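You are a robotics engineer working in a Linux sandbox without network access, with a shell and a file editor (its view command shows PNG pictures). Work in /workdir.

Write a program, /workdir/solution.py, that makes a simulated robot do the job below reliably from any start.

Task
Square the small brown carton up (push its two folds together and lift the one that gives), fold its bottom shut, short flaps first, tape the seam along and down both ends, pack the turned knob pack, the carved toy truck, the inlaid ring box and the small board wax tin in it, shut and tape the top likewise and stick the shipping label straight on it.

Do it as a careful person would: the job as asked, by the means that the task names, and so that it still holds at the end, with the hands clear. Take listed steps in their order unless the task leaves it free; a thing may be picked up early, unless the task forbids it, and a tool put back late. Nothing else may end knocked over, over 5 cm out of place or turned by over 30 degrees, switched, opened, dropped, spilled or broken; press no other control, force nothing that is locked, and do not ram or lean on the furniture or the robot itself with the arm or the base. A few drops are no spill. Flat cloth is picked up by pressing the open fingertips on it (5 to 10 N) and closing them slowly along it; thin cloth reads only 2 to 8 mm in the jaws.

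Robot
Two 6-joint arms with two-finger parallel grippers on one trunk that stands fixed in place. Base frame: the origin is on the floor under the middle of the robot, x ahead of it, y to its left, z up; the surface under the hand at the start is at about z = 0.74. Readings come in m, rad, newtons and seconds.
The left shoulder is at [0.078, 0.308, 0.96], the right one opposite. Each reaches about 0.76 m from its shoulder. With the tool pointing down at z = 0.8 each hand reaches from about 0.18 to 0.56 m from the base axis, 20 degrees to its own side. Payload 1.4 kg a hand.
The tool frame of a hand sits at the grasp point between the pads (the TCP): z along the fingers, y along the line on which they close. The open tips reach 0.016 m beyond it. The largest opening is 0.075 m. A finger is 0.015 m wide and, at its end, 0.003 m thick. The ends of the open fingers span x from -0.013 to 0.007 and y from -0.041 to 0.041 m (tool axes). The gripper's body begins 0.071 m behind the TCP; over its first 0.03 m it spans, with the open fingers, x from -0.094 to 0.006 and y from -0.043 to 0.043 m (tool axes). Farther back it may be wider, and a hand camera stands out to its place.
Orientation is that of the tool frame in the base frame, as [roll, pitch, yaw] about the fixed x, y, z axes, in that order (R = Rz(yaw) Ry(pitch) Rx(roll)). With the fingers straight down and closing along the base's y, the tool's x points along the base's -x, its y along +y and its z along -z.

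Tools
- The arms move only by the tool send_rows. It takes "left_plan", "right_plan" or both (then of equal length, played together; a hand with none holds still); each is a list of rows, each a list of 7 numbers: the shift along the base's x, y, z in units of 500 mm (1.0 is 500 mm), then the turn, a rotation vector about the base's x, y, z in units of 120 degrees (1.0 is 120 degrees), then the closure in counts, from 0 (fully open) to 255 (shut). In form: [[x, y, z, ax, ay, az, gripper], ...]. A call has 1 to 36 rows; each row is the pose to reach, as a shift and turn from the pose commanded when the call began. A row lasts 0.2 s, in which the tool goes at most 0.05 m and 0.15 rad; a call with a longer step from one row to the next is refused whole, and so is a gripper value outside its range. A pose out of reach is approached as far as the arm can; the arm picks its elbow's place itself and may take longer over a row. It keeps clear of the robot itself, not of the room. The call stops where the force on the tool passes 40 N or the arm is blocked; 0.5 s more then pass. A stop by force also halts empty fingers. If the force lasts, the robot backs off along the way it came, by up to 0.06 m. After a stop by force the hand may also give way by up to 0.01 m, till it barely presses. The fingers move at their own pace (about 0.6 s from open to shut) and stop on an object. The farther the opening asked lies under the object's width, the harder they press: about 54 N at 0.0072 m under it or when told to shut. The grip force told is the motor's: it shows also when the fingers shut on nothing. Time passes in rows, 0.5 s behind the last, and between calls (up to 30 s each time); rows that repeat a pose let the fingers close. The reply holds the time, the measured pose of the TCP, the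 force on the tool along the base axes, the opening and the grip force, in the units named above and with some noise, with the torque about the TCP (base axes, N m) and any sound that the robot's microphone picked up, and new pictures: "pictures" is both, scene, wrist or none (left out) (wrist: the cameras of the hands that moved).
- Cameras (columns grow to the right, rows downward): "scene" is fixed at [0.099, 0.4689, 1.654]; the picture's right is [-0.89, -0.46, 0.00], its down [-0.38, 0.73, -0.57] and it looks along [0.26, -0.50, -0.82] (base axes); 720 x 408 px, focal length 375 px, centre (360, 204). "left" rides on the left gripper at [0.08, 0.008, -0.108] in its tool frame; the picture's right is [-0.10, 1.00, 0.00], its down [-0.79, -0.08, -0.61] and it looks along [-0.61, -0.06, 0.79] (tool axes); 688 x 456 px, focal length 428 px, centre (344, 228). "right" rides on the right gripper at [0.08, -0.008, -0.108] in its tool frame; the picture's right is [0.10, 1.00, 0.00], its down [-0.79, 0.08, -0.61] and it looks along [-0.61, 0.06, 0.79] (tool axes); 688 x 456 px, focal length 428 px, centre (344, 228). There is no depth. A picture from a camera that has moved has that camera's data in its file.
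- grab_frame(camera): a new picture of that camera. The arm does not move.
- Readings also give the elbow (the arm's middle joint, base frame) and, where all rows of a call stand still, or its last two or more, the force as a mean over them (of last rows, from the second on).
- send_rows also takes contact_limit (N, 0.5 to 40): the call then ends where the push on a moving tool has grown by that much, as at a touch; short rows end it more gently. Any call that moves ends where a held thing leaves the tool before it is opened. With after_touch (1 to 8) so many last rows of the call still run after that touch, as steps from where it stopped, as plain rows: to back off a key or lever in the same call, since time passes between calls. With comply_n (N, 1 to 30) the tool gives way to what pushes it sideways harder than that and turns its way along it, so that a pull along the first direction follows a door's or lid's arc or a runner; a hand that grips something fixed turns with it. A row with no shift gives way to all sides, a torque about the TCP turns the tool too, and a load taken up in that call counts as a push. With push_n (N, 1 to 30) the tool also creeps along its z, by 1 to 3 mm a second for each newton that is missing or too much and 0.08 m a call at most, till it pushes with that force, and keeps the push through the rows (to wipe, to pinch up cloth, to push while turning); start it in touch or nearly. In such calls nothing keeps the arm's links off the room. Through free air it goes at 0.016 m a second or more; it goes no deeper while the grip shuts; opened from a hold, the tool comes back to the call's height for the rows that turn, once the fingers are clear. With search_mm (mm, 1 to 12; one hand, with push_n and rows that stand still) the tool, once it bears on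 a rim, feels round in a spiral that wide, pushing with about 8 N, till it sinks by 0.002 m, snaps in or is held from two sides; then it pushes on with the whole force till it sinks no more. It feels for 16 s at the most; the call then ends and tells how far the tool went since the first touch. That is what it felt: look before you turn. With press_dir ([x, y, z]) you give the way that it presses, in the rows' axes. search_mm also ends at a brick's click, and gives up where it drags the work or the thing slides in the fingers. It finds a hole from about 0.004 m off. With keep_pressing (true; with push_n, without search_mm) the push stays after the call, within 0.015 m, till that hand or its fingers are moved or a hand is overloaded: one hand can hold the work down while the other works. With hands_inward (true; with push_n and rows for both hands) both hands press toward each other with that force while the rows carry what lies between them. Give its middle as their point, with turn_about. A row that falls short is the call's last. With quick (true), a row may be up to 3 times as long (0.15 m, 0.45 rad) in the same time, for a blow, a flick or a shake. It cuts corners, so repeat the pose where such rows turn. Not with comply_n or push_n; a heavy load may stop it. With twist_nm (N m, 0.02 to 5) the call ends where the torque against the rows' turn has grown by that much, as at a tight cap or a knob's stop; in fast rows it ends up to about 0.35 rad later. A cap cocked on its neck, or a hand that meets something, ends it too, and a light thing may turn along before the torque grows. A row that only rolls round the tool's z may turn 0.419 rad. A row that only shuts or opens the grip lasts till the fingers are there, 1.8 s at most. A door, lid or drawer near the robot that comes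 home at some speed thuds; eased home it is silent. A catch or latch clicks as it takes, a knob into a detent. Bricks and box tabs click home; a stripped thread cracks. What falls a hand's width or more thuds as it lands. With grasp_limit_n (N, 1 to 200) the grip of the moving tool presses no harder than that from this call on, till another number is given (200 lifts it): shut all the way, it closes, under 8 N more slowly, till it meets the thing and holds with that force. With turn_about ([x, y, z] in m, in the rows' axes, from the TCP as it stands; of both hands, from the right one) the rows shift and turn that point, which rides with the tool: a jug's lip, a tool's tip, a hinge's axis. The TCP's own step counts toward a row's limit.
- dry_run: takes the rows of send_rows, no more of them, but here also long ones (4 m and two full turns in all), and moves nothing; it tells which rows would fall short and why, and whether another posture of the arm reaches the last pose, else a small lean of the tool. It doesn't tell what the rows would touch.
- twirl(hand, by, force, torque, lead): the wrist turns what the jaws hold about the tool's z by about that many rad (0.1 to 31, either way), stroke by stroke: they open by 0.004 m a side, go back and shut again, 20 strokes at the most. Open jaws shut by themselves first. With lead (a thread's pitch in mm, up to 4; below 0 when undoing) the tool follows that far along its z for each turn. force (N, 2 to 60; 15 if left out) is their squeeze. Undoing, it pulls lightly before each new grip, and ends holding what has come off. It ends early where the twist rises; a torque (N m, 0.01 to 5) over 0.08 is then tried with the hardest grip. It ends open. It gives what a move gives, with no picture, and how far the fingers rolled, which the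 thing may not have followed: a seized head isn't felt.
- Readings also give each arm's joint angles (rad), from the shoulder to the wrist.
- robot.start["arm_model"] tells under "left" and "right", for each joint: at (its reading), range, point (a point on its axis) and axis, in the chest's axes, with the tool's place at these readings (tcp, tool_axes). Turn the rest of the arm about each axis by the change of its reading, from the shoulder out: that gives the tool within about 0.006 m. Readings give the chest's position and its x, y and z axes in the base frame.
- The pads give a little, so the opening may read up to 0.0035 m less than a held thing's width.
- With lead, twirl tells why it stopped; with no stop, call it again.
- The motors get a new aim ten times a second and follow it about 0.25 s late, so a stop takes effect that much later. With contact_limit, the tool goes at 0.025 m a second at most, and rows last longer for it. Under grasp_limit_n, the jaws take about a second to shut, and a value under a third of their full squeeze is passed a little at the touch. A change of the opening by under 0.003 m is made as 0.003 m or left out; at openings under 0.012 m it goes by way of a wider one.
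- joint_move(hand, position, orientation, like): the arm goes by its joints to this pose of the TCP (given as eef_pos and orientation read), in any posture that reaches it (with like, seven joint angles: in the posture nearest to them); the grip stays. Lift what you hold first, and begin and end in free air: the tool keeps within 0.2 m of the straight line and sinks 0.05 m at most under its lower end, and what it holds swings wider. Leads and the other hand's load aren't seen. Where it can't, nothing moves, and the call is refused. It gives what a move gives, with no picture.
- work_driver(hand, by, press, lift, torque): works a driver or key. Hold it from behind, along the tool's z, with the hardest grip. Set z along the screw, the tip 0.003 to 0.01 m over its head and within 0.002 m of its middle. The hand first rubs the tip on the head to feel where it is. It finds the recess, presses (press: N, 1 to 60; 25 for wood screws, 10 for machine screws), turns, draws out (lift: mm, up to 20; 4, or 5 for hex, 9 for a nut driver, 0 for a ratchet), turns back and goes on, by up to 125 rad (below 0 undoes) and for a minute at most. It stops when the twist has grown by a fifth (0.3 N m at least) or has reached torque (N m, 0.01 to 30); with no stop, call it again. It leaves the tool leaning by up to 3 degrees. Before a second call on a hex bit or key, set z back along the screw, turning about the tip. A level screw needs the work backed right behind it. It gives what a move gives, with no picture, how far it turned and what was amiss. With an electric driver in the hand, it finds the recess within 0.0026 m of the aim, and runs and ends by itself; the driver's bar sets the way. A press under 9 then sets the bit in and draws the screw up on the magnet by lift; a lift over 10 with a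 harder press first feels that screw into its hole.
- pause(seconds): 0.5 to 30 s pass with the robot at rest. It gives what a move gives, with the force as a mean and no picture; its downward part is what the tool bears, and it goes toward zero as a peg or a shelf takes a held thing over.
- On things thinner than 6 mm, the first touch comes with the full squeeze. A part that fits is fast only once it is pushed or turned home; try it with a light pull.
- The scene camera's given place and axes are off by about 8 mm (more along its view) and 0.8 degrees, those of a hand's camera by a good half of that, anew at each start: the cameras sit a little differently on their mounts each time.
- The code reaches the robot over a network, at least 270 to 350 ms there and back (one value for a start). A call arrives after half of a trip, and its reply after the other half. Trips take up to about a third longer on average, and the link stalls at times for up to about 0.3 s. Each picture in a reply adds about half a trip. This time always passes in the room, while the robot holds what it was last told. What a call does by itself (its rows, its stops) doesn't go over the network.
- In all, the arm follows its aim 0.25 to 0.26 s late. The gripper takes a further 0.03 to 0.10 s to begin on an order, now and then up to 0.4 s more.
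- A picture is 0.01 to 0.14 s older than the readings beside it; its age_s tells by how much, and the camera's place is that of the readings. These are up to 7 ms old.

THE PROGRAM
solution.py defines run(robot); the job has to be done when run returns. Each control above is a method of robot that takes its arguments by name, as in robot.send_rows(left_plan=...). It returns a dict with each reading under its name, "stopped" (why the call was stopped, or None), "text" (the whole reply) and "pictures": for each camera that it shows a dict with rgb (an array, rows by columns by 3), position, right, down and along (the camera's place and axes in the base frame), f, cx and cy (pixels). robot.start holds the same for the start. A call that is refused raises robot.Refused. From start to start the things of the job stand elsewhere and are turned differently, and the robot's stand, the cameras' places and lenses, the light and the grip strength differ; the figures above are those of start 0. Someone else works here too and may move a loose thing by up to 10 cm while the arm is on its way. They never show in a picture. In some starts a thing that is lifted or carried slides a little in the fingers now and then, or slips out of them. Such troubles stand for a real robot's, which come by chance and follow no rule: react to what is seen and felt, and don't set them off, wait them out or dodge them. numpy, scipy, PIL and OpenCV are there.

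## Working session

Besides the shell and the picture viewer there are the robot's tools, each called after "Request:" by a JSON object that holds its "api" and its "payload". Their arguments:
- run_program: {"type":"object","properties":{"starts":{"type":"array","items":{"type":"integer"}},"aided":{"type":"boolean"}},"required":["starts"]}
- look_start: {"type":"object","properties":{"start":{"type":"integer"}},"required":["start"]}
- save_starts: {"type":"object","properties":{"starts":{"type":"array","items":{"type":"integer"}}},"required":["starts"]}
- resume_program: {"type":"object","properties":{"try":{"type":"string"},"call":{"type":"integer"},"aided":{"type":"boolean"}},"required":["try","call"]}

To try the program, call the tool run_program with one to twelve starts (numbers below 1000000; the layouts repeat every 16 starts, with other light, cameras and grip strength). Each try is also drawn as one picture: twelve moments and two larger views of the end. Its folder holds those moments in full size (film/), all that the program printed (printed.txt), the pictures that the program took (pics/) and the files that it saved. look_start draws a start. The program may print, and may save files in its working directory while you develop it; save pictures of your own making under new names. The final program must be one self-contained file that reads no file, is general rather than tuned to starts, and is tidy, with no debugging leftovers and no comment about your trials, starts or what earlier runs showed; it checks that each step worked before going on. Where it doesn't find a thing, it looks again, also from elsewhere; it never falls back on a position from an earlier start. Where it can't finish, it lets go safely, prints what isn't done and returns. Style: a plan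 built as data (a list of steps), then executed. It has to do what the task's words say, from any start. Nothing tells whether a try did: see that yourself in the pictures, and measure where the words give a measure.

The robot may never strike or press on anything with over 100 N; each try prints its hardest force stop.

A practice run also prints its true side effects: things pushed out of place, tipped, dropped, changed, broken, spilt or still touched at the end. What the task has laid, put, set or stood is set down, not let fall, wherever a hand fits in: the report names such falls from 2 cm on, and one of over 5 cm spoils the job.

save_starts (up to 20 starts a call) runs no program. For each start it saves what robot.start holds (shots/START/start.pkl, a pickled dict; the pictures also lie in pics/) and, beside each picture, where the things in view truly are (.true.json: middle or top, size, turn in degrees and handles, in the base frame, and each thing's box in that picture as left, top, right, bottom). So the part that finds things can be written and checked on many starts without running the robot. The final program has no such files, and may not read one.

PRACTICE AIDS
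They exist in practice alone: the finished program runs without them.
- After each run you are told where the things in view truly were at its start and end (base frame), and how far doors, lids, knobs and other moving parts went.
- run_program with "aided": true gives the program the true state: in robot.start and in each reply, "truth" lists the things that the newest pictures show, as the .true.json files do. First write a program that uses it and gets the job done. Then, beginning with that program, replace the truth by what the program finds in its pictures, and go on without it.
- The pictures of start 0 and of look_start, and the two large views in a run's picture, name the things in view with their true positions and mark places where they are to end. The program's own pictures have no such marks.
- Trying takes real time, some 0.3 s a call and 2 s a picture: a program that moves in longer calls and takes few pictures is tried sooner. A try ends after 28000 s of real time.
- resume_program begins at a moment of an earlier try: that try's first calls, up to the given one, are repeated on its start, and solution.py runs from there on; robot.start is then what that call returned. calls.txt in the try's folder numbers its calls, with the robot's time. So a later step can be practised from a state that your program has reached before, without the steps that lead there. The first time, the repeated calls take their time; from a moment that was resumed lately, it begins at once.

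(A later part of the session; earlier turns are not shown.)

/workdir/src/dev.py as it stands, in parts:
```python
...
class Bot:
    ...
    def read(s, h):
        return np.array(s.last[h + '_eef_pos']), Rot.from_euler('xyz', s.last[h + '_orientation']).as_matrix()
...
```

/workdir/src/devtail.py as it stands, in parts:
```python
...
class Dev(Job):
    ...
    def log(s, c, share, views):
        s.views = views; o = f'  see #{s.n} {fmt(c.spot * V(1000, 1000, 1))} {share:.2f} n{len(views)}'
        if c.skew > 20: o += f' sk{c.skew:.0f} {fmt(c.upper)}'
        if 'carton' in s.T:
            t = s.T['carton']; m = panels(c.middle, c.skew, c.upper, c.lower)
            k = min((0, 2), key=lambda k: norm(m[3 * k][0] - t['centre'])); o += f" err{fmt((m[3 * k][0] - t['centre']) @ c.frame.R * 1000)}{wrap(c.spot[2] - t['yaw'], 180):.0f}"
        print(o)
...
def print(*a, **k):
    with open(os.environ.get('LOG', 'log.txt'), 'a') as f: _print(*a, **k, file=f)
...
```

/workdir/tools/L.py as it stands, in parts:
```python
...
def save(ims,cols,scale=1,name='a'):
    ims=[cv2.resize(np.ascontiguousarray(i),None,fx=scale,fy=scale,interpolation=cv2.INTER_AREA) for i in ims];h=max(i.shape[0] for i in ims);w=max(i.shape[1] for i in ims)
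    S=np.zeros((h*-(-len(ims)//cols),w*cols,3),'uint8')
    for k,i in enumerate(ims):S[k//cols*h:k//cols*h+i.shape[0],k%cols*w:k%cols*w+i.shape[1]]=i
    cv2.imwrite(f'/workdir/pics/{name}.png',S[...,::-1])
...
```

View /workdir/pics/a.png

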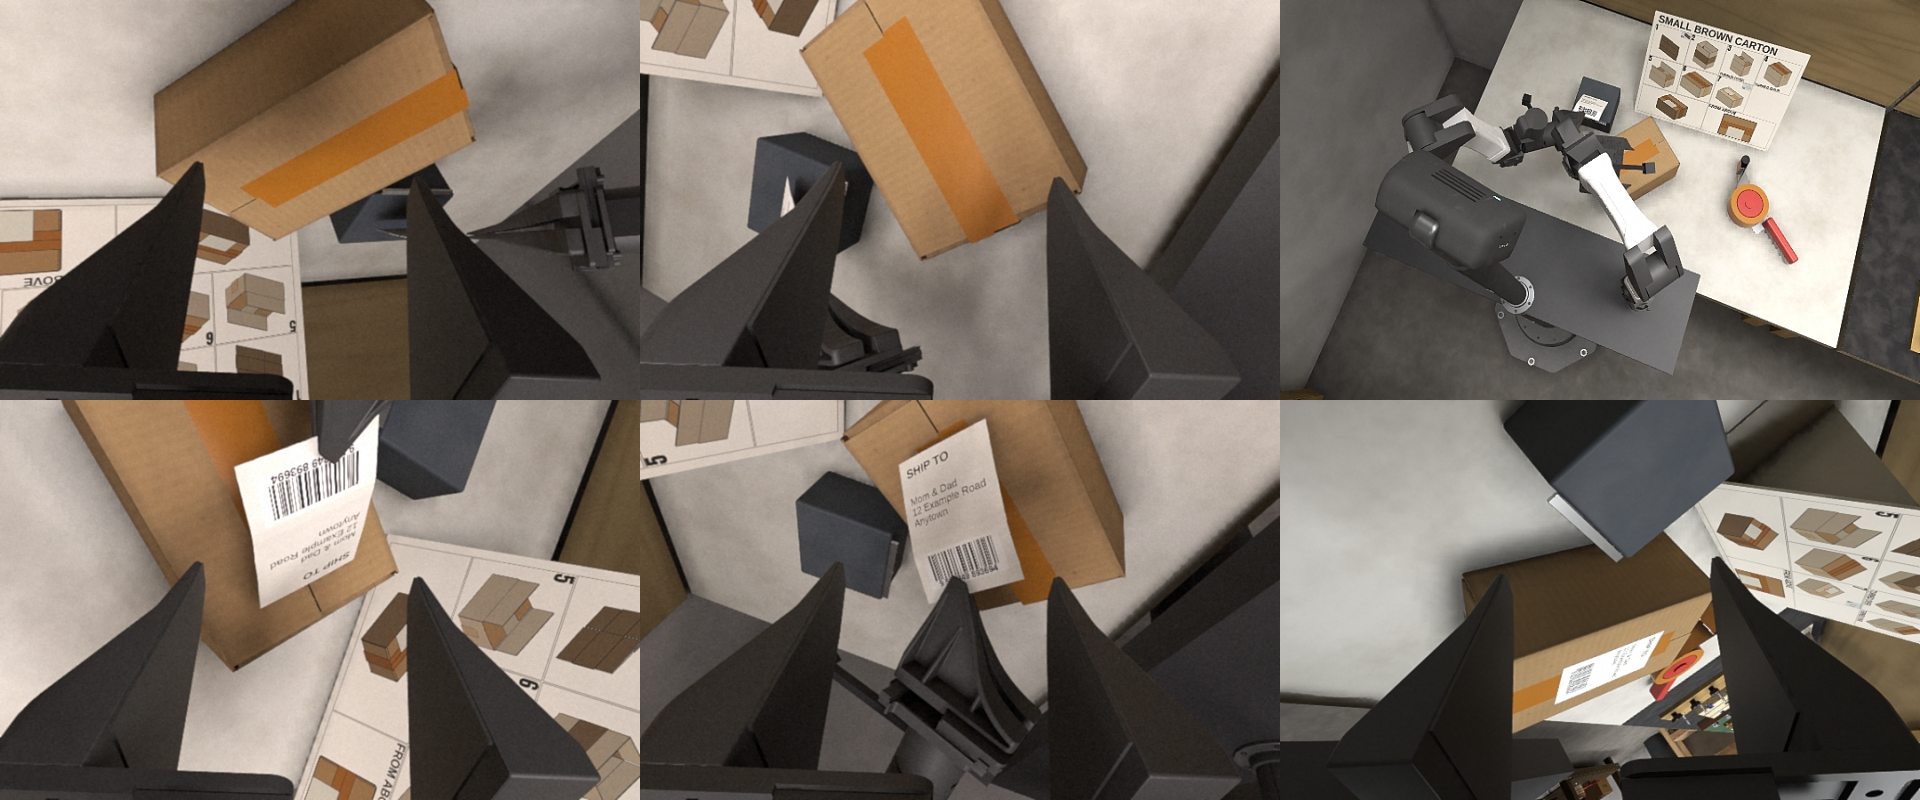

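```bash
cd /workdir; python3 - <<'E'
from PIL import Image, ImageDraw
import glob
fs=sorted(glob.glob('runs/103_*/peek.png'))
ims=[Image.open(f).convert('RGB').crop((0,0,688,228)) for f in fs]
M=Image.new('RGB',(688*2,228*((len(ims)+1)//2)))
for k,(im,f) in enumerate(zip(ims,fs)):
    ImageDraw.Draw(im).text((4,210),f.split('/')[1],fill=(255,255,0)); M.paste(im,(688*(k%2),228*(k//2)))
M.save('pics/a.png')
E
grep -n -A42 "Taping" runs/103_start115/log.txt | tail -48 | cut -c1-170; grep -n "def log_tape" -A22 src/devtail.py; grep -n "class Taping" -A50 fin/f_holds.py; grep -n "def tape_contrast" -A16 fin/*.py
```

```text
171-#339 l[-79 1 208] F[0 0 -0] 
172-#340 l[-83 1 177] F[1 -0 -5] r[80 1 177] F[0 0 -4] 
173-#341 l[-85 19 177] F[1 2 -5] r[50 -69 177] F[-2 -3 -4] bb=90 fb=90 lb=91 lW=89 rb=92 c[271 -167 866]-81/90
174-  ['[-3 -2]', '[-2 -1]']
--
329:  Taping 84 44.55 -64 29 -27 52 -41 29 -49 | 2.1
330-#618 l[-62 -1 170] F[-1 0 0] 
331-#619 l[-63 -1 170] F[0 0 -0] 
332-#622 r[160 19 259] F[0 0 1] g22 
333-#623 l[-67 -0 134] F[0 0 -3] bt=53 ft=55 lt=89 lW=89 rt=88 c[431 -108 792]-41/90
334-#624 l[-67 0 104] F[0 -0 -9] g39 bt=90 ft=90 lt=90 lW=89 rt=90 c[432 -107 792]-41/90
335-#625 l[-68 0 102] F[-0 0 -13] g39 
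336-#626 r[121 2 53] F[-5 -0 -1] g22 l[-67 1 102] F[2 0 -15] g39 
337-#627 r[121 2 81] F[-5 -1 1] g22 
338-#628 r[123 -0 87] F[-4 -1 1] g22 
339-#629 r[122 0 91] F[-4 -1 1] g22 
340-#630 r[121 1 99] F[-4 -1 0] g22 
341-#631 r[83 1 109] F[-2 1 -3] g22 
342-#632 r[72 -5 108] F[1 1 -7] g22 l[-69 -0 101] F[-1 0 -15] g39 bt=90 ft=90 lt=91 lW=89 rt=91 c[432 -107 792]-41/90 heard: rip
343-#633 r[54 -6 108] F[-0 0 -5] g22 
344-#634 l[-65 1 126] F[0 -0 1] g40 bt=90 ft=90 lt=90 lW=89 rt=90 c[432 -107 792]-41/90
345-#635 l[-35 53 98] F[-1 0 -15]  heard: rip
346-#636 r[-96 -9 109] F[-0 0 -4] g22  heard: rip, rip, rip
347-#637 r[-129 -2 81] F[0 0 1] g22 
348-#638 r[-115 -2 86] F[5 0 -0] g22 l[-38 52 96] F[-3 1 -15]  heard: rip
349-#639 r[-115 0 50] F[4 -1 1] g22 
350-#640 r[-123 5 53] F[7 2 -3] g22  heard: snap
351-#641 r[-138 -5 43] F[-1 -3 4] g22 l[-35 52 98] F[-0 0 -16] bt=90 ft=90 lt=90 lW=89 rt=90 c[432 -108 792]-41/90
352-#642 l[-31 57 149] F[-0 -0 1] bt=90 ft=90 lt=90 lW=89 rt=90 c[431 -106 792]-41/90
353-#644 r[-141 -2 158] F[0 0 0] g22 
354-#647 r[270 -359 40] F[-0 0 -1] g22 
355-#648 r[267 -356 22] F[-0 0 -2] g22 
356-#649 r[267 -354 23] F[-0 0 -2] g22 
357-#650 r[268 -353 27] F[-0 -1 -2] g22 
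358-#651 r[266 -356 24] F[-0 -0 -0] g55 
359-#652 r[264 -364 85] F[0 -0 0] g55 
360-  see #662 [386 -170 -42] 0.76 n5 sk90 [90 90 90 90] err[9 -1 2]-1
361-  tape [0.64 0.63 0.65 0.68 0.12] bt=90 ft=90 lt=90 lW=89 rt=90 c[431 -106 792]-41/90
362-15 tape the top #662 cpu11 real1991 m300 bt=90 ft=90 lt=90 lW=89 rt=90 c[431 -106 792]-41/90
363-16 make way to the label #662 cpu1 real1992 m300 
364-  Labelling -12 -46 24 33 126 18 100 | 0.3
365-  label [494 -13 -89] 0.53
366-#671 l[-74 159 87] F[0 -0 -0] g37 
367-#672 l[-61 155 78] F[-0 0 0] g37 
368-#673 l[-61 157 78] F[-0 -0 0] g37 
369-#674 l[-76 160 87] F[2 0 -2] 
370-  gap 0.00
371-#675 l[-74 162 89] F[0 -0 -1] g36 
45:    def log_tape(s, c, views):
46-        print('  tape', fmt(c, 2), s.state()); at = s.carton.frame; e = 113.5
47-        u, y = np.meshgrid(np.arange(-200, 201, 1.), np.arange(-75, 76, 1.)); X = at.origin + np.stack([np.clip(u, -e, e), y, s.carton.rim + BOARD - np.maximum(abs(u) - e, 0)], -1) @ at.R.T / 1000
48-        N = np.stack([np.sign(u) * (abs(u) > e), 0 * u, 1. * (abs(u) <= e)], -1) @ at.R.T; out = np.zeros((*u.shape, 3))
49-        for m in (u < -e, abs(u) <= e, u > e):
50-            def worth(v): d = v.p - X[m]; return np.nan_to_num(laid_on(v, v.light * 0 + 1, X) [m] * (d * N[m]).sum(-1) / norm(d, axis=-1)).mean()
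51-            v = max(views, key=worth); uv = v.px(X).astype('float32'); im = cv2.remap(v.rgb, uv[..., 0], uv[..., 1], cv2.INTER_LINEAR)[m].astype(float)
52-            out[m] = im * 150 / np.percentile(im.max(1), 60).clip(10)
53-        for k in range(0, 81, 20): out[:8, [int(200 + e + k), int(200 - e - k)]] = 255
54-        s.shot(out.clip(0, 255).astype('uint8'))
55-    def log_hang(s, x, share, views, boxes):
56-        t = s.T.get('shipping label'); print('  hang', fmt(x, 1), f'{share:.2f}', t and wrap(t['yaw'] + 90 - s.T['carton']['yaw'], 180))
57-        for v in views:
58-            im = v.rgb.copy(); cv2.polylines(im, [cv2.convexHull(v.px(corners(boxes)[0]).astype('int32'))], True, (255, 0, 255)); s.shot(im)
59-    def say(s, pts):
60-        o = f'#{s.n}'; at = s.carton.frame
61-        for h, pt in pts.items():
62-            a = s.arms[h]; o += f" {h[0]}{fmt(at.local(a.pose(pt)[0]))} F{fmt(a.exerts(pt) @ at.R)}" + (f' g{a.gap:.0f}' if 0.5 < a.gap < 73 else '')
63-        now = s.state(); print(o, now if now != getattr(s, 'was', '') else '', *s.sounds); s.was = now
64-    def state(s):
65-        T = s.T
66-        o = ' '.join(f"{''.join(w[0] for w in n.split()[1:-1])}{'W' if 'wall' in n else ''}={t['now']:.0f}" for n, t in sorted(T.items()) if 'now' in t and abs(t['now']) >= 1.5 and n not in ('carton back wall', 'carton right wall') and (s.carton.lower.min() < 45 or 'bottom' not in n))
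67-        if 'carton' in T: o += f" c{fmt(V(*T['carton']['centre']) * 1000)}{T['carton']['yaw']:.0f}/{T['carton']['tilt']}"
243:class Taping(Hold):
244-    """The right hand rolls the gun up the carton's +x wall, along the seam and down the other wall, and tips it to cut.
245-    The left hand first keeps the long flaps shut, and then steadies the carton from beside the tape."""
246-    CHOICES = dict(rise=(80, 4), fall=(40, 1), shut_x=(-55, 12), shut_tilt=(24, 5), steady_x=(-10, 25), steady_y=(50, 5),
247-                   steady_az=(-40, 25), steady_tilt=(25, 5), steady_roll=(-40, 40))
248-    LOW, END, PAUSE = 66, LENGTH / 2 + BOARD + 10, 52       # the roller: how far down the walls, x at the walls, x while the left hand shifts
249-    CUT, GIVE = 20, 7       # the tipping that brings the blade to the wall; how far gun and fingers give under the roller's push, mm
250-    ROLLER_AT, off = GUN_GRIP.local(ROLLER / 1000) / 1000, ZERO     # off: by how much the roller has been felt to stand off, mm
251-
252-    def roller(self, x, down, force=ZERO, tipped=0):
253-        """The roller at x, down mm below where it rolls on the top. The gun leans up from the seam less and less."""
254-        at, lean = self.carton.frame, np.interp(x, (-115, self.PAUSE), (self.fall, self.rise)) + tipped
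255-        p = at(*self.off + V(x, 0, self.carton.rim + BOARD + 10 - down))
256-        return Way(p, at.R @ Ry(lean) @ Rx(90) @ GUN_GRIP.R, 0, at.R @ force, self.ROLLER_AT)
257-
258-    def miss(self, arm):
259-        """How far an arm's roller stands from its goal, along the carton's axes."""
260-        return (arm.pose(self.ROLLER_AT)[0] - arm.goal(self.ROLLER_AT).p) @ self.carton.frame.R * 1000
261-
262-    def shut(self, up, gap, force=ZERO):
263-        at = self.carton.frame
264-        return Way(at(self.shut_x, 0, self.carton.rim + BOARD + up), at.R @ tool(0, self.shut_tilt), gap, at.R @ force)
265-
266-    def steady(self, up, force=ZERO):
267-        at = self.carton.frame
268-        return Way(at(self.steady_x, self.steady_y, self.carton.rim + BOARD + up),
269-                   at.R @ tool(self.steady_az, self.steady_tilt, self.steady_roll), 0, at.R @ force)
270-
271-    def gun(self, way):
272-        R = way.R @ GUN_GRIP.R.T
273-        return Frame(way.p - R @ ROLLER / 1000, R)
274-
275-    def strains(self, room):
276-        shut, steady, push = self.shut(0, 40, V(3, 0, -16)), self.steady(0, V(-3, 0, -16)), V(5.5, 0, 0)
277-        strain = room.strain({'left': self.shut(50, 75)})
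278-        midway = self.roller(self.PAUSE, 0, -5 * UP)
279-        for left, right in ((shut, self.roller(self.END + 20, self.LOW)), (shut, self.roller(self.END, 0, -push)), (self.shut(25, 40), midway),
280-                            (self.steady(30), midway), (steady, self.roller(-30, 0, -6 * UP)), (steady, self.roller(-self.END, 0, push)),
281-                            (steady, self.roller(-self.END, self.LOW, push)), (steady, self.roller(-self.END - 12, 30)),
282-                            (steady, self.roller(-self.END - 22, self.LOW, ZERO, self.CUT))):
283-            gun = self.gun(right); points = gun.origin + GUN_SKIN @ gun.R.T / 1000
284-            strain += room.strain({'left': left, 'right': right}) + [room.keeps(points, 17)]
285-            strain.append(lack(distance(left.p + (hand_points(left.gap / 1000) - TIP) @ left.R.T, gun_boxes(gun)), 0.012, 0.004))
286-        return strain
287-
288-
289-class Tipping(Hold):
290-    """Both hands squeeze the shut end of the carton, each with one open finger, and lay it down at the spot goal."""
291-    CHOICES = dict(lean=(45, 3), first=(50, 5), last=(-15, 5))
292-
293-    def laid(self): return Carton(self.goal, skew=90, lower=self.carton.upper)
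fin/e_find.py:175:def tape_contrast(views, at, across):
fin/e_find.py-176-    """How much a place on the carton differs in colour from the card to either side of it; nan where it is not seen."""
fin/e_find.py-177-    X = at + np.outer((-45, -8, 0, 8, 45), across) / 1000
fin/e_find.py-178-    found = []
fin/e_find.py-179-    for view in views:
fin/e_find.py-180-        colours = np.array([laid_on(view, field, X[None])[0] for field in (view.strength, np.log(view.light))]).T
fin/e_find.py-181-        found.append(norm(colours[1:4].mean(0) - colours[[0, 4]], axis=1).min())
fin/e_find.py-182-    return np.fmax.reduce(found, initial=np.nan)
```

View /workdir/pics/a.png

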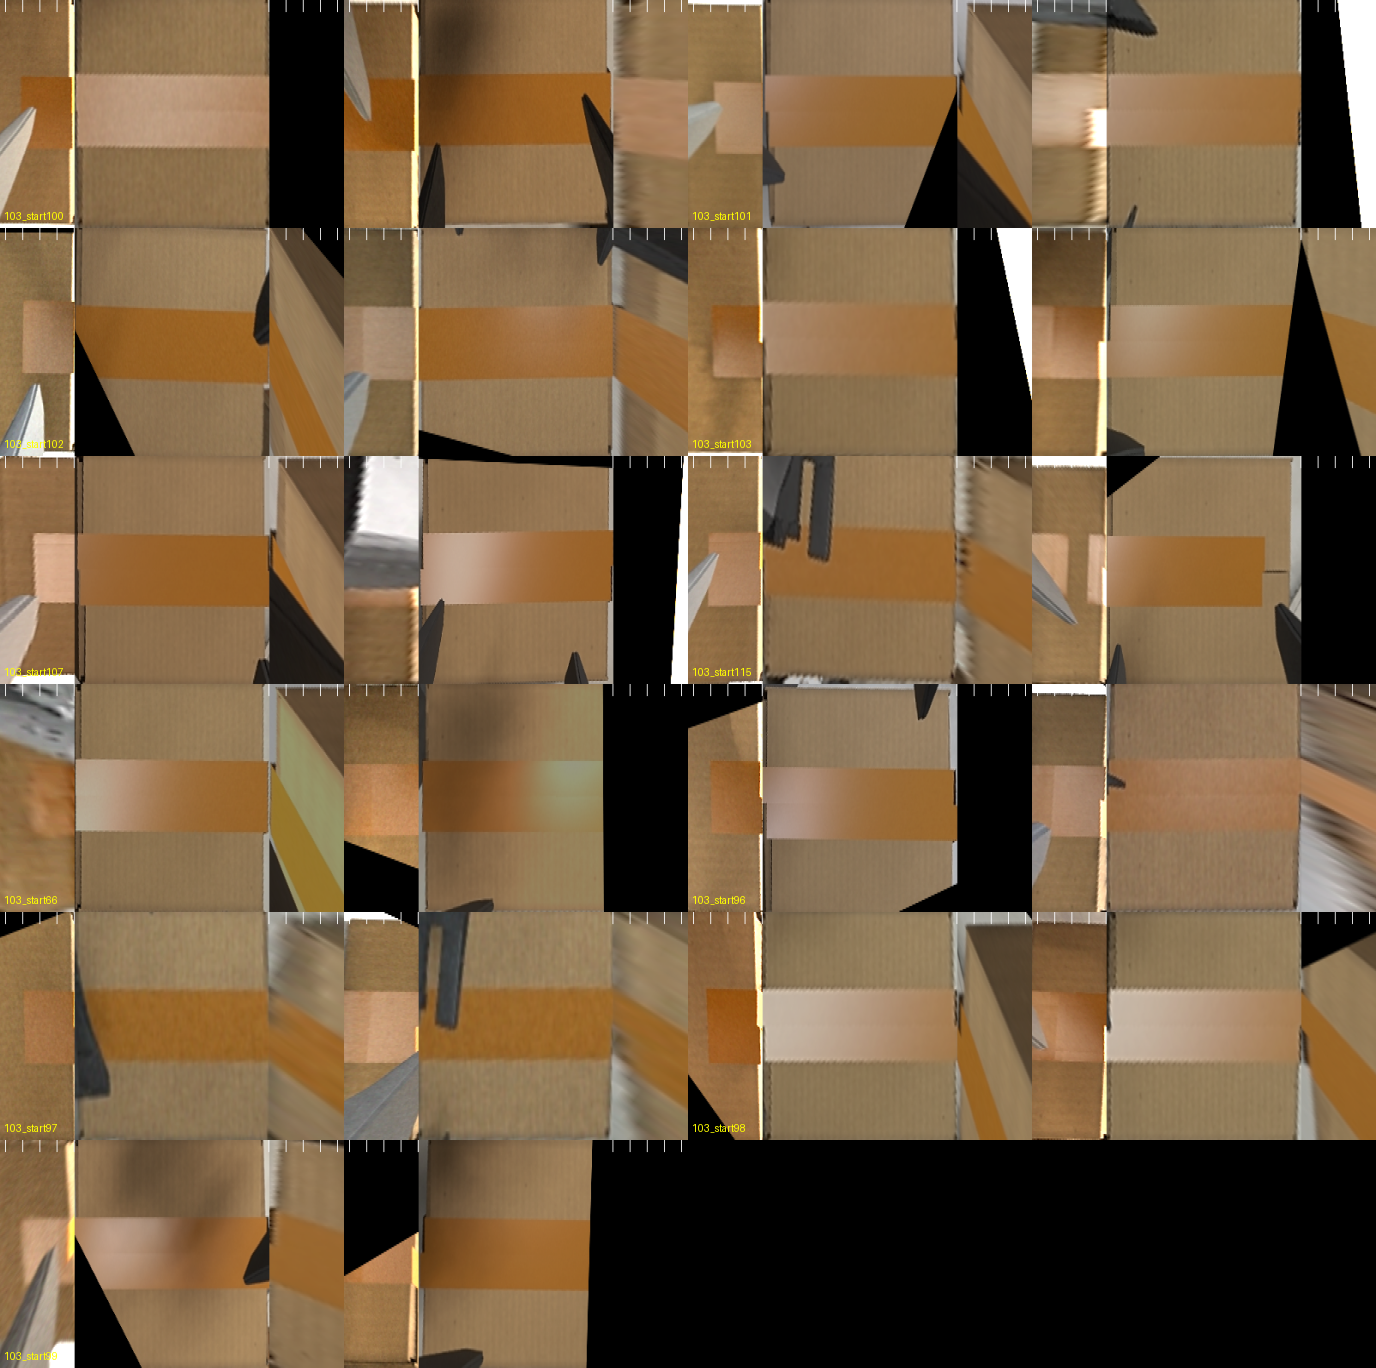

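```bash
cd /workdir; grep -h "  tape \[" runs/10[0-3]_*/log.txt | cut -c1-40 | awk '{printf "%s  |", $0; if (NR%4==0) print ""}'; echo; python3 - <<'E'
import glob,re
for f in sorted(glob.glob('runs/10[23]_*/log.txt')):
    L=open(f).read().split('\n')
    for i,l in enumerate(L):
        if l.startswith('  Taping'):
            out=[];on=False
            for m in L[i+1:i+40]:
                if m.startswith('  tape') or 'TROUBLE' in m: break
                r=re.search(r' r\[(-?\d+) (-?\d+) (-?\d+)\]',m)
                h=re.search(r'heard: (.*)',m)
                hs=''.join(w.strip()[0].upper() for w in h.group(1).split(',')) if h else ''
                if r and abs(int(r.group(2)))<30 and int(r.group(3))<240: out.append(f'{r.group(1)},{r.group(3)}{hs}')
                elif hs: out.append(hs)
            print(f[5:17].ljust(12),' '.join(out))
E
```

```text
  tape [0.66 0.67 0.67 0.68 0.68] bb=90   |  tape [0.22 0.69 0.72 0.66 0.62] bt=90   |  tape [0.74 0.70 0.70 0.70 0.72] bb=90   |  tape [1.40 0.27 3.05 0.18 0.34] bt=53   |
  tape [0.69 0.67 0.70 0.74 nan] bt=90 f  |  tape [0.72 0.72 0.74 0.72 0.72] bb=90   |  tape [0.69 0.70 0.74 0.77 0.69] bt=90   |  tape [0.62 0.66 0.69 0.69 0.70] bb=90   |
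  tape [0.65 0.64 0.64 0.66 0.69] bt=90   |  tape [0.65 0.70 0.72 0.71 0.72] bb=90   |  tape [0.63 0.68 0.68 0.71 0.71] bt=90   |  tape [0.66 0.69 0.64 0.70 0.69] bb=90   |
  tape [0.63 0.64 0.66 0.68 0.39] bt=90   |  tape [0.46 0.71 0.74 0.74 0.72] bb=90   |  tape [0.69 0.67 0.67 0.68 0.65] bb=90   |  tape [0.31 0.75 0.79 0.76 0.45] bt=90   |
  tape [0.67 0.65 0.67 0.68 0.69] bb=90   |  tape [0.43 0.67 0.67 0.69 0.56] bt=90   |  tape [0.34 0.67 0.67 0.69 0.65] bb=90   |  tape [0.69 0.69 0.71 0.72 0.72] bt=90   |
  tape [0.67 0.65 0.66 0.71 0.72] bb=90   |  tape [0.65 0.68 0.68 0.69 0.68] bt=90   |  tape [0.41 0.72 0.68 0.72 0.67] bb=90   |  tape [0.62 0.62 0.66 0.68 0.68] bt=90   |
  tape [0.66 0.68 0.70 0.71 0.70] bb=90   |  tape [0.66 0.64 0.64 0.65 0.63] bt=90   |  tape [0.44 0.66 0.69 0.72 0.64] bb=90   |  tape [0.63 0.68 0.67 0.70 0.45] bt=90   |
  tape [0.70 0.66 0.72 0.72 0.59] bb=90   |  tape [0.65 0.67 0.68 0.68 0.69] bt=90   |  tape [0.66 0.63 0.65 0.68 0.68] bb=90   |  tape [0.55 0.65 0.67 0.70 0.66] bt=90   |
  tape [0.67 0.67 0.71 0.71 0.71] bb=90   |  tape [0.57 0.72 0.70 0.71 0.75] bt=90   |  tape [0.47 0.66 0.68 0.69 0.70] bb=90   |  tape [0.59 0.67 0.69 0.71 0.71] bt=90   |
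  tape [0.47 0.66 0.68 0.69 0.69] bb=90   |  tape [0.65 0.68 0.69 0.71 0.71] bt=90   |  tape [0.63 0.66 0.67 0.69 0.71] bb=90   |  tape [0.65 0.65 0.66 0.69 0.70] bt=90   |
  tape [0.70 0.69 0.71 0.72 0.73] bb=90   |  tape [0.09 0.69 0.69 0.70 0.71] bt=90   |  tape [0.64 0.67 0.70 0.68 0.70] bb=90   |  tape [0.64 0.64 0.66 0.68 0.67] bt=90   |
  tape [0.69 0.68 0.70 0.70 0.71] bb=90   |  tape [0.15 0.22 0.41 0.70 0.70] bt=90   |  tape [0.38 0.66 0.67 0.69 0.68] bb=90   |  tape [0.61 0.65 0.68 0.70 0.68] bt=90   |
  tape [0.68 0.67 0.66 0.67 0.68] bb=90   |  tape [0.03 0.03 0.04 0.03 0.56] bt=90   |  tape [0.66 0.67 0.68 0.70 0.66] bt=90   |  tape [0.63 0.69 0.68 0.69 0.67] bb=90   |
  tape [0.01 0.15 0.67 0.68 0.65] bt=90   |  tape [0.65 0.65 0.66 0.69 0.65] bt=90   |  tape [0.67 0.68 0.69 0.70 0.70] bb=90   |  tape [0.67 0.68 0.68 0.71 0.68] bt=90   |
  tape [0.68 0.69 0.69 0.70 0.70] bb=90   |  tape [0.39 0.66 0.67 0.68 0.67] bb=90   |  tape [0.68 0.70 0.69 0.70 0.73] bt=90   |  tape [0.69 0.64 0.64 0.68 0.71] bb=90   |
  tape [0.64 0.65 0.67 0.67 0.72] bt=90   |  tape [0.66 0.65 0.65 0.66 0.68] bb=91   |  tape [0.44 0.65 0.68 0.66 0.62] bt=90   |  tape [0.44 0.65 0.64 0.67 0.66] bb=90   |
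  tape [nan 0.66 0.68 0.70 0.67] bt=90 f  |  tape [0.60 0.65 0.67 0.67 0.68] bb=90   |  tape [0.59 0.63 0.65 0.68 0.65] bt=90   |  tape [0.45 0.62 0.63 0.64 0.66] bb=90   |
  tape [0.32 0.68 0.68 0.69 0.69] bt=90   |  tape [0.26 0.66 0.67 0.68 0.65] bb=90   |  tape [0.70 0.30 0.69 0.72 0.56] bt=90   |  tape [0.70 0.68 0.71 0.73 0.70] bb=90   |
  tape [0.64 0.63 0.65 0.68 0.12] bt=90   |  tape [0.32 0.61 0.59 0.62 0.53] bb=90   |  tape [0.59 0.62 0.64 0.67 0.66] bt=90   |  tape [0.67 0.67 0.65 0.69 0.69] bb=90   |
  tape [0.61 0.63 0.63 0.66 0.63] bt=90   |  tape [0.59 0.68 0.69 0.72 0.68] bb=90   |  tape [0.70 0.70 0.71 0.72 0.61] bt=90   |  tape [0.41 0.66 0.64 0.69 0.63] bb=90   |
  tape [0.58 0.63 0.65 0.66 0.65] bt=90   |  tape [0.70 0.68 0.71 0.70 0.72] bb=90   |  tape [0.61 0.65 0.66 0.67 0.69] bt=90   |
102_start63/ 122,124R 122,152R 124,161R 124,165 124,171 120,179R 103,188 80,186R 60,187R -90,187RRR -131,161R -115,163R -116,129R -120,129S -138,125 -141,237
102_start63/ 121,53R 121,81R 123,88R 123,93 123,97 116,108R 88,115 77,113R 56,113R -94,114RRR -130,87R -117,87R -117,52RSR -122,55S -140,50 -143,165
102_start73/ 120,126R 119,151R 121,162R 120,165 120,170 116,179 112,185R 79,185R 59,185R -95,184RRR -133,158 -114,165R -116,129R -120,130S -146,124 -142,231
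102_start73/ 119,53R 118,82R 119,89 119,95 113,105 75,109R 52,109R -99,108RS -135,82 -117,86R -118,51R -123,51S -146,47 -146,160
102_start73/ 
102_start74/ 122,124R 121,150R 123,161R 123,166 121,173R 103,184 77,182RR 58,182R -95,185RRR -132,158 -112,163R -113,127R -118,129S -142,124 -142,234
102_start74/ 123,53R 123,81R 124,89 124,93 117,105R 78,107R 54,108R -92,110RRRR -131,82 -112,85R -113,50R -118,52SRSRS -140,48 -141,160
102_start76/ 123,126R 122,152R 124,161R 124,165 123,171 117,180 79,182R 58,183R -91,186RRR -130,160R -115,166R -116,128R -121,130S -141,125 -140,236
102_start76/ 122,55R 122,84R 123,92 123,94 123,98 113,111R 82,112 61,113 -92,115S -128,90 -117,91R -118,55R -122,56SRS -141,50 -140,163
102_start76/ 125,54R 125,84R 127,90 126,92 125,98R 86,109 79,107R 58,108RR -90,112RRR -126,83 -111,87R -112,53R -116,53SRSRS -136,47 -137,160
102_start77/ 121,126R 121,153R 123,161R 123,166 123,171 120,178R 116,183 84,187R 63,187R -94,184RRR -132,157 -114,162R -115,125R -119,128S -144,123 -143,232
102_start77/ 122,50R 121,81SR 123,89R 123,94 122,96 122,103 114,112R 80,114R 62,113R -97,109RR -133,80S -117,84R -117,46RSR -121,52S -141,44 -142,158
102_start77/ 122,51R 122,80SR 123,89 124,92R 124,96 124,100 124,105 122,112 93,123R 75,121R 65,120 -94,113RRR -130,86R -119,87R -120,50RSR -121,60S -142,50 -141,161
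102_start78/ 120,125R 119,151R 121,159R 121,165 121,167 118,178R 101,187 75,185R 57,185R -94,184RRR -135,159R -116,162R -116,127R -121,129S -144,123 -144,234
102_start78/ 
102_start78/ 119,54R 119,83R 120,90 120,95 119,103R 112,111 80,112R 56,112R -96,111RRR -134,83 -118,85R -118,51RSR -122,53S -145,50 -144,160
102_start81/ 116,123R 116,150R 117,160R 117,165 117,171 113,178R 78,186R 68,184R 54,185R -102,184RRR -136,158 -123,159R -124,124R -127,129S -146,120 -145,232
102_start81/ 
102_start88/ 121,124R 121,151R 123,159R 123,164 122,170 117,179 84,186R 78,184R 59,184R -91,185RRR -132,159 -110,164R -112,128R -116,129S -140,124 -141,238
102_start88/ 121,55R 121,80R 122,88R 122,94 122,102 116,109R 75,114R 75,112R 58,112R -92,112RRR -133,83 -114,87R -115,52R -119,53SRSRS -142,49 -142,162
102_start91/ 123,127R 122,153R 123,161R 123,166 122,173 116,181R 83,183R 60,183R -92,182RRR -133,157 -113,163R -113,126R -118,129S -140,120 -142,231
102_start91/ 122,53R 121,83R 122,91 122,93 122,99 116,109 81,112R 59,112R -97,110RRR -134,82 -117,89R -117,51R -123,54SRSRS -142,46 -143,162
103_start100 118,123R 117,151R 119,162R 118,164 118,169 117,176 82,187R 75,185 56,185R -95,185RRR -134,160 -117,162R -118,128R -122,129S -145,124 -147,236
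103_start100 118,52R 118,81R 119,88 119,93 118,101 83,112R 74,110R 54,110R -96,111RRR -133,85 -117,87R -118,54R -122,54S -145,50 -146,161
103_start101 120,125R 119,151R 120,159R 120,165 118,175R 115,178 83,184 75,183R 55,183R -95,183RRR -137,155 -117,161R -118,125R -120,128S -145,123 -145,234
103_start101 121,53R 121,83R 122,89 122,93 116,103R 107,110 75,109R 55,109R -93,109RRRR -132,82R -119,83R -120,49R -124,51S -142,45 -142,158
103_start102 125,126R 125,154R 126,161R 126,166 126,170 126,176 116,185R 82,186R 64,187R -91,188RRR -129,162 -114,165R -114,131R -118,135S -140,127 -140,237
103_start102 125,54R 125,83R 126,91 126,95 126,99 118,109R 78,112R 63,112 -93,114RRR -129,87 -114,92R -115,54R -117,58S -137,50 -139,163
103_start103 116,122 115,150R 116,158R 116,164 116,169 116,174 107,187R 76,187R 55,187R -97,186RRR -138,159R -120,164R -120,129R -123,131S -147,123 -149,235
103_start103 118,51R 117,80R 119,88R 119,93 119,99 113,109 83,115R 70,113R 54,113 -96,112RRR -135,85 -118,87R -120,50RSR -124,54S -145,49 -145,162
103_start107 123,127R 123,153R 124,161R 124,167 124,173 120,180R 116,185 84,187R 64,187R -92,186RRR -131,161 -115,167R -115,131R -120,132S -142,124 -141,235
103_start107 123,55R 122,84R 124,91 124,94 124,98 117,108 84,113R 62,113R -93,112RRRR -131,86 -116,93R -117,57R -122,58S -140,47 -141,165
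103_start109 
103_start115 124,129R 123,155R 125,160 125,164 125,169 124,174 115,184 83,185RR 60,185R -90,185RRR -129,159R -114,161R -114,125R -119,129S -141,124 -141,235
103_start115 121,53 121,81 123,87 122,91 121,99 83,109 72,108R 54,108 R -96,109RRR -129,81 -115,86R -115,50 -123,53S -138,43 -141,158
103_start66/ 125,126R 125,155R 126,163R 126,167 126,173 123,178R 113,187 78,186RR 64,187 -89,186RRR -130,160 -112,165R -112,130R -117,131S -140,124 -140,236
103_start66/ 125,53R 125,82R 126,88 126,93 126,96 117,106 84,110R 63,110R -91,110RRR -130,84 -112,90R -112,53R -117,54SRSRS -137,47 -143,161
103_start96/ 120,125R 119,150R 120,160R 120,162 120,168 115,178R 84,185 73,184R 55,184R -93,184RRR -134,157 -114,163R -115,128R -120,129S -145,121 -145,233
103_start96/ 119,51R 118,81R 119,89 119,95 116,103 111,109R 77,110R 53,110R -96,110RRRR -135,83 -118,86R -119,51R -123,51SRS -145,47 -145,160
103_start97/ 122,123 121,151R 123,162R 123,167 122,172 122,177 116,184 83,190R 79,188R 62,188R -93,186RRR -130,159R -116,162R -116,125R -121,131S -143,122 -143,234
103_start97/ 118,52R 118,81R 119,89 119,93 118,100 108,111R 70,111R 52,111R -97,109RRR -135,81 -119,83R -119,49R -124,51S -143,43 -145,159
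103_start98/ 125,127R 125,153R 126,161R 126,166 124,175 117,183 81,184RR 62,185R -89,186RRR -129,159R -113,165R -113,130R -118,131S -140,123 -140,235
103_start98/ 125,54R 125,83R 126,90 126,93 126,99 120,107 85,114R 78,112R 63,113R -88,113RRR -128,86R -116,89R -116,53R -121,56S -138,50 -139,161
103_start99/ 123,129R 123,153R 124,159 124,164 124,169 120,177 98,184R 77,183R 58,183R -92,185RRRR -131,158 -114,162R -114,128R -120,128S -138,123 -140,234
103_start99/ 120,54R 121,84R 122,91 122,94 117,104R 113,109 72,110R 54,110 -93,112RRRR -134,85R -116,88R -115,51RSR -122,54S -142,50 -143,162
```

```bash
cd /workdir; cat fin/c_things.py fin/e_find.py
```

```text
# ---------------------------------------------------------------- the things

BOARD, FLAP = 3.5, 75.5                 # the card's thickness and a flap's length, mm
LENGTH, WIDTH, HEIGHT = 220, 150, 101   # the carton inside, mm
GOODS = {'knob pack': (80, 48, 36), 'toy truck': (92, 44, 38), 'ring box': (52, 52, 38), 'wax tin': (56, 56, 30)}
LABEL, LABEL_HEIGHT, LEAFLET_LEAN = (76, 114, 0.2), 75, 35
ROLL, ROLLER = V(40, 8, 29), V(151, -52, 29)    # the tape roll's and the roller's middles in the gun's frame
GUN_GRIP = Frame((-0.055, -0.018, 0.025), tool(180, -12))       # the tool's place on the gun while it tapes


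def panels(frame, skew, upper, lower):
    """The carton's twelve panels as boxes, about the middle of its walls: x along the seam, z along the tube.

    Walls and flaps go round from the long wall at -y; a flap is 0 degrees open and 90 shut.
    """
    slant = V(cos(skew), sin(skew), 0) * WIDTH / 2; long = V(LENGTH / 2, 0, 0)
    folds = [-long - slant, long - slant, long + slant, -long + slant]; boxes = []
    for k in range(4):
        a, b = folds[k], folds[(k + 1) % 4]
        width = norm(b - a); u = (b - a) / width; inward = V(-u[1], u[0], 0)
        half = HEIGHT / 2 - BOARD * (k % 2)
        boxes.append(frame.box((a + b - inward * BOARD) / 2, (width, BOARD, 2 * half), np.c_[u, inward, UP]))
        for end, angle in ((1, upper[k]), (-1, lower[k])):
            out, under = UP * end * cos(angle) + inward * sin(angle), inward * cos(angle) - UP * end * sin(angle)
            boxes.append(frame.box((a + b + out * FLAP - under * BOARD) / 2 + UP * end * half,
                                   (width - 2 * BOARD, BOARD, FLAP), np.c_[u, under, out]))
    return boxes


def backed(panel, mm):
    """A panel's box made thicker by mm on its inner face, or on its outer face where mm is negative."""
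    middle, axes, half = panel
    return middle + axes[:, 1] * mm / 2000, axes, half + V(0, abs(mm) / 2000, 0)


class Carton:
    """The carton's state. Its frame lies on the table: under the lower long wall's middle while the carton
    lies (the upper end then points along -y), and under the carton's middle while it stands."""

    def __init__(self, spot, lying=True, skew=2, upper=(0, 0, 0, 0), lower=(0, 0, 0, 0)):
        self.spot, self.lying, self.skew, self.upper, self.lower = V(*spot), lying, skew, V(*upper), V(*lower)

    def but(self, **changes): return Carton(**{**vars(self), **changes})

    @property
    def frame(self): return on_table(*self.spot)

    @property
    def rim(self):
        """The height of the long flaps' upper hinges while it stands, mm."""
        return HEIGHT + (BOARD if self.lower.min() > 45 else FLAP)

    @property
    def middle(self):
        at = self.frame
        if self.lying: return Frame(at(WIDTH / 2 * cos(self.skew), 0, BOARD + WIDTH / 2 * sin(self.skew)), at.R @ Rx(90))
        return Frame(at(0, 0, self.rim - HEIGHT / 2), at.R)

    def boxes(self): return panels(self.middle, self.skew, self.upper, self.lower)
    def with_flaps(self, flaps, angle): return self.but(upper=np.where(np.isin(range(4), flaps), angle, self.upper))

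    def variants(self):
        """The states in which one upper flap, or a pair, stands quite otherwise."""
        for pair, angles in (((1, 3), (5, 45, 84)), ((0, 2), (5, 50, 90))):
            for flaps, angle in itertools.product((pair, *pair), angles):
                if abs(self.upper[np.ravel(flaps)] - angle).min() > 25: yield self.with_flaps(flaps, angle)


def block(size, middle): return V(*middle) + SIGNS * size / 2
def disc(r, z, x=0, y=0): return np.array([(x + r * cos(a), y + r * sin(a), z) for a in range(0, 360, 15)])
def gun_boxes(at): return [at.box(ROLL, (100, 100, 58)), at.box((-85, -18, 27), (140, 30, 34)), at.box((125, -35, 29), (80, 60, 58))]


GUN_SKIN = np.vstack([disc(r, z, *c[:2])[::k] for r, c, k in ((55, ROLL, 2), (12, ROLLER, 4)) for z in (0, 58)] + [block((140, 24, 34), (-85, -18, 27))])


def shape(name, spot):
    """A thing's boxes where it stands at spot (x, y and yaw)."""
    at = on_table(*spot)
    if name == 'gun': return gun_boxes(at)
    if name == 'feeder': return [at.box((0, 26, 37.5), (120, 118, 75)), at.box((0, 0, LABEL_HEIGHT), LABEL)]
    if name == 'leaflet': return [at.box((110, 0, 124), (30, 520, 330), Ry(LEAFLET_LEAN))]
    return [at.box((0, 0, GOODS[name][2] / 2), GOODS[name])]


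# ---------------------------------------------------------------- finding the things

LOOKS = {   # a thing's parts: their colour, and points on their skin in its frame
    'knob pack': [('blue', block(GOODS['knob pack'], (0, 0, 18)))],
    'ring box': [('brown', block(GOODS['ring box'], (0, 0, 19)))],
    'toy truck': [('tan', np.vstack([block((92, 28, 16), (0, 0, 15)), block((26, 28, 2), (0, 0, 37))]))],
    'wax tin': [('green', np.vstack([disc(23, 30), disc(26, 19), disc(26, 1)]))],
    'gun': [('red', disc(36, 54, *ROLL[:2])), ('red', block((124, 17, 35), ZERO) @ Rz(-4) + V(-84, -18, 28))]}
SYMMETRY = {'knob pack': 180, 'ring box': 90, 'toy truck': 180, 'wax tin': 1, 'gun': 360}
TIN_RIM = 0.013         # the grey rim that parts the tin's green top from its green side
COMPASS = np.array([(cos(a), sin(a)) for a in range(0, 360, 20)])


class Patch:
    """A patch of one colour in a view: how far it reaches in each direction, where its edge is not hidden."""

    def __init__(self, view, contour, blind, cloud):
        self.view, self.cloud = view, cloud
        reach = contour @ COMPASS.T; ends = contour[reach.argmax(0)]
        self.reach, self.free = reach.max(0) + 0.5, ~blind[ends[:, 1], ends[:, 0]]
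        self.at = view.on_level((contour.min(0) + contour.max(0)) / 2, TABLE + cloud[:, 2].mean() / 1000)
        self.mm = (self.at - view.p) @ view.R[:, 2] / view.f * 1000
        self.size = (self.reach[:9] + self.reach[9:]).max() * self.mm / norm(cloud[:, None] - cloud, axis=2).max()

    def misses(self, spot):
        """By how many mm the part's outline passes the patch's, were the thing at spot."""
        at = on_table(*spot)
        return ((self.view.px(at.origin + self.cloud @ at.R.T / 1000) @ COMPASS.T).max(0) - self.reach)[self.free] * self.mm


def patches(view, colour, cloud, covered):
    """The patches of a colour that are about as large as a part."""
    blind = view.hidden | view.cover(*covered)
    join = 3 + 2 * int(TIN_RIM * view.f / (view.p[2] - TABLE) / 2) * (colour == 'green')
    mask = cv2.morphologyEx((view.colour(colour) & ~blind).astype('uint8'), cv2.MORPH_OPEN, np.ones((2, 2), 'uint8'), anchor=(0, 0))
    mask = cv2.morphologyEx(np.roll(mask, (1, 1), (0, 1)), cv2.MORPH_CLOSE, np.ones((join, join), 'uint8'))
    blind[[0, -1]] = blind[:, [0, -1]] = True; blind = grown(blind, 2)
    contours = [c[:, 0] for c in cv2.findContours(mask, cv2.RETR_EXTERNAL, cv2.CHAIN_APPROX_SIMPLE)[0] if cv2.contourArea(c) > 25]
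    found = [Patch(view, c, blind, cloud) for c in contours]
    return [p for p in found if 0.45 < p.size < 1.35 and p.free.sum() > 6 and 0.13 < p.at[0] < 0.85 and -0.9 < p.at[1] < 0.6]


def locate(name, views, covering, near=None):
    """The spot of a thing in the views (or None) and its patches. The boxes covering hide what looks like it."""
    covered = [c + (SIGNS * (h + 0.004)) @ A.T for c, A, h in covering]
    parts = [[p for v in views for p in patches(v, colour, cloud, covered)] for colour, cloud in LOOKS[name]]
    seeds = [p for p in parts[0] if near is None or norm(p.at[:2] - near[:2]) < 0.2]
    best, offset = (9, None, []), LOOKS[name][0][1].mean(0) * V(1, 1, 0) / 1000
    while seeds:
        seed = max(seeds, key=lambda s: sum(p.free.sum() for p in seeds if norm(p.at - s.at) < 0.025))
        seeds = [p for p in seeds if norm(p.at - seed.at) > 0.025]
        own = [p for p in parts[0] if norm(p.at - seed.at) < 0.04] + [p for k in parts[1:] for p in k if 0.09 < norm(p.at - seed.at) < 0.17]

        def misses(spot, scale): return softened(np.concatenate([p.misses(spot) for p in own]) / scale)

        middle = np.median([p.at for p in own if p.cloud is seed.cloud], 0)
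        spot = min((V(*(middle - Rz(yaw) @ offset)[:2], yaw) for yaw in range(-180, 180, 10)), key=lambda s: norm(misses(s, 6)))
        for scale in (4, 1.5): spot = least_squares(misses, spot, args=(scale,), x_scale=V(0.001, 0.001, 1), max_nfev=12).x
        fitting = {p: (abs(p.misses(spot)) < 4 + p.mm).sum() for p in own}
        own = [p for p in own if fitting[p] > 0.6 * p.free.sum()]
        score = sum(map(fitting.get, own))
        if score > best[0] and len({id(p.cloud) for p in own}) == len(parts): best = score, spot, own
    return best[1:]


def paper(view):
    """How white each pixel is; unknown where the robot is seen."""
    return np.where(view.hidden, np.nan, np.clip((view.light - 0.45) / 0.35, 0, 1) * np.clip(1.3 - 1.6 * view.brown, 0, 1)).astype('float32')


def fit_label(views, spot, reaches):
    return fit_outline(views, lambda x: shape('feeder', x)[1:], spot, V(0.01, 0.01, 4), reaches, field=paper)


def feeder(views, near, left):
    """The rough spot of the label on its feeder: a white rectangle with a dark margin on each of three sides.

    The dark beyond the table's near and left edges is no margin.
    """
    def patterns(X):
        def mean_over(middle, half): return (outside(X - middle, half) < 0) / (outside(X - middle, half) < 0).sum()
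        margins = (V(-49, 38), V(10, 45)), (V(49, 38), V(10, 45)), (V(0, 71), V(58, 13))
        return [mean_over(V(0, 21), V(37, 35)) - mean_over(*margin) for margin in margins]
    whiteness = votes(views, paper, GRID + UP * LABEL_HEIGHT / 1000)
    whiteness[(GRID[..., 0] < near + 0.03) | (GRID[..., 1] > left - 0.02) | (GRID[..., 1] < -0.3)] = 0.5
    return best_match(whiteness, patterns, range(-180, 0, 4))[1]


def leaflet(views, covering):
    """The spot of the leaflet's foot: that of the leaning plane on which the views agree about its drawings."""
    y, s = np.meshgrid(np.arange(-0.35, 0.45, 0.005), np.arange(0.02, 0.24, 0.005))
    plane = np.stack([s * sin(LEAFLET_LEAN), y, s * cos(LEAFLET_LEAN)], -1)
    fields = [np.where(v.hidden | grown(v.cover(*corners(covering)), 4), np.nan, v.brown).astype('float32') for v in views]

    def agreement(x, yaw):
        X = V(x, -0.3, TABLE) + plane @ Rz(yaw).T
        laid = [np.where((X - v.p) @ v.R[:, 2] > 0.05, v.sample(f, v.px(X)), np.nan) for v, f in zip(views, fields)]
        marks = np.nan_to_num([cv2.blur(a, (3, 3)) - cv2.GaussianBlur(a, (11, 11), 4) for a in laid])
        return marks.sum(0) ** 2 - (marks ** 2).sum(0)

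    x, yaw = max(itertools.product(np.arange(0.52, 0.9, 0.008), (-5, 0, 5)), key=lambda c: agreement(*c).sum())
    weight = np.sqrt(np.maximum(agreement(x, yaw).sum(0), 0))
    return shifted(V(x, -0.3, yaw), 0, 1000 * y[0][np.convolve(weight, np.hanning(91) ** 0.3, 'same').argmax()])


def table_edges(views):
    """The x of the table's near edge, and the y of its right and left edges: where, going outward, the brightness steps down."""
    laid, x, y = np.array([laid_on(v, np.minimum(v.light, 0.9), GRID) for v in views]), GRID[:, 0, 0], GRID[0, :, 1]
    def stretch(values, start, end): return np.flatnonzero((values - start) * (values - end) < 0)[::1 if end > start else -1]

    def edge(lines, places):
        steps = np.ma.median(np.ma.masked_invalid(lines[..., :-6] - lines[..., 6:]).mean(0), 0).filled(0)
        peaks, _ = find_peaks(np.convolve(steps, np.hanning(7) / 3, 'same'), height=0.16)
        return places[3 + peaks[0]] if len(peaks) else places[-1]

    rows = stretch(x, 0.42, 0.132)
    near = edge(laid[:, rows][..., stretch(y, -0.6, 0.3)].swapaxes(1, 2), x[rows])
    lines = laid[:, stretch(x, near + 0.02, near + 0.4)]
    return near, [edge(lines[..., columns], y[columns]) for columns in (stretch(y, -0.55, -1), stretch(y, 0.15, 1))]


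def fit_carton(views, carton):
    """The carton's state fitted to the views, and the share of its outline that fits."""
    def state(x): return carton.but(spot=x[:3], skew=x[3], upper=x[4:8], lower=x[8:])
    squared = carton.skew > 20
    flaps = [np.where((angles < 60) & free, 4, 0.01) for angles, free in ((carton.upper, squared), (carton.lower, squared and carton.lying))]
    spread = np.r_[0.02, 0.02, 5, 8 if carton.skew > 6 and carton.lower.min() < 45 else 0.01, *flaps]
    x = np.r_[carton.spot, carton.skew, carton.upper, carton.lower]
    x, share = fit_outline(views, lambda x: state(x).boxes(), x, spread, (24, 14, 8, 5))
    return state(x), share


def card_measure(views):
    """A function of the carton's state: by how many square cm card outweighs other things within its outline in the views."""
    fields = [np.nan_to_num(view.card() - 0.5) for view in views]

    def shown(carton):
        C = corners(carton.boxes())
        return sum(field[v.cover(*C)].sum() * (100 * norm(v.p - carton.middle.origin) / v.f) ** 2 for v, field in zip(views, fields))
    return shown


def seen_carton(views, states):
    """The carton as the views show it, and the share of its outline that fits. It is sought about the states, the first
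    being the likeliest; then each upper flap is tried open and folded."""
    shown = card_measure(views)
    def best(fits): return max(fits, key=lambda fit: shown(fit[0]) + 8 * (fit is fits[0]))

    fit = best([fit_carton(views, state) for state in states])
    if fit[1] < 0.65: fit = best([fit] + [fit_carton(views, sought_carton(views, state)) for state in states])
    for _ in range(4 * (not fit[0].lying)):
        other = max(fit[0].variants(), key=shown)
        if shown(other) < shown(fit[0]) + 5: break
        last, fit = fit, best([fit, fit_carton(views, other)])
        if fit is last: break
    return fit


def sought_carton(views, carton):
    """The carton at the spot, up to 0.13 m from its own, where its outline best parts card from other things."""
    shifts = np.array([(x, y, 0) for x, y in itertools.product(np.arange(-0.128, 0.13, 0.008), repeat=2)])
    fields, best = [v.card() for v in views], (-np.inf,)
    for turn in range(-45, 46, 5):
        boxes, score = carton.but(spot=carton.spot + V(0, 0, turn)).boxes(), np.zeros(len(shifts))
        for view, field in zip(views, fields):
            marks, n = outline(view, boxes, 0.02)
            if not len(marks): continue
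            uv = view.px(on_edges(corners(boxes), marks) + shifts[:, None]); n = n * 0.008 * view.f / norm(view.p - carton.middle.origin)
            score += np.nansum(view.sample(field, uv - n) - view.sample(field, uv + n), 1)
        best = max(best, (score.max(), score.argmax(), turn))
    return carton.but(spot=carton.spot + V(*shifts[best[1], :2], best[2]))


def tape_contrast(views, at, across):
    """How much a place on the carton differs in colour from the card to either side of it; nan where it is not seen."""
    X = at + np.outer((-45, -8, 0, 8, 45), across) / 1000
    found = []
    for view in views:
        colours = np.array([laid_on(view, field, X[None])[0] for field in (view.strength, np.log(view.light))]).T
        found.append(norm(colours[1:4].mean(0) - colours[[0, 4]], axis=1).min())
    return np.fmax.reduce(found, initial=np.nan)
```

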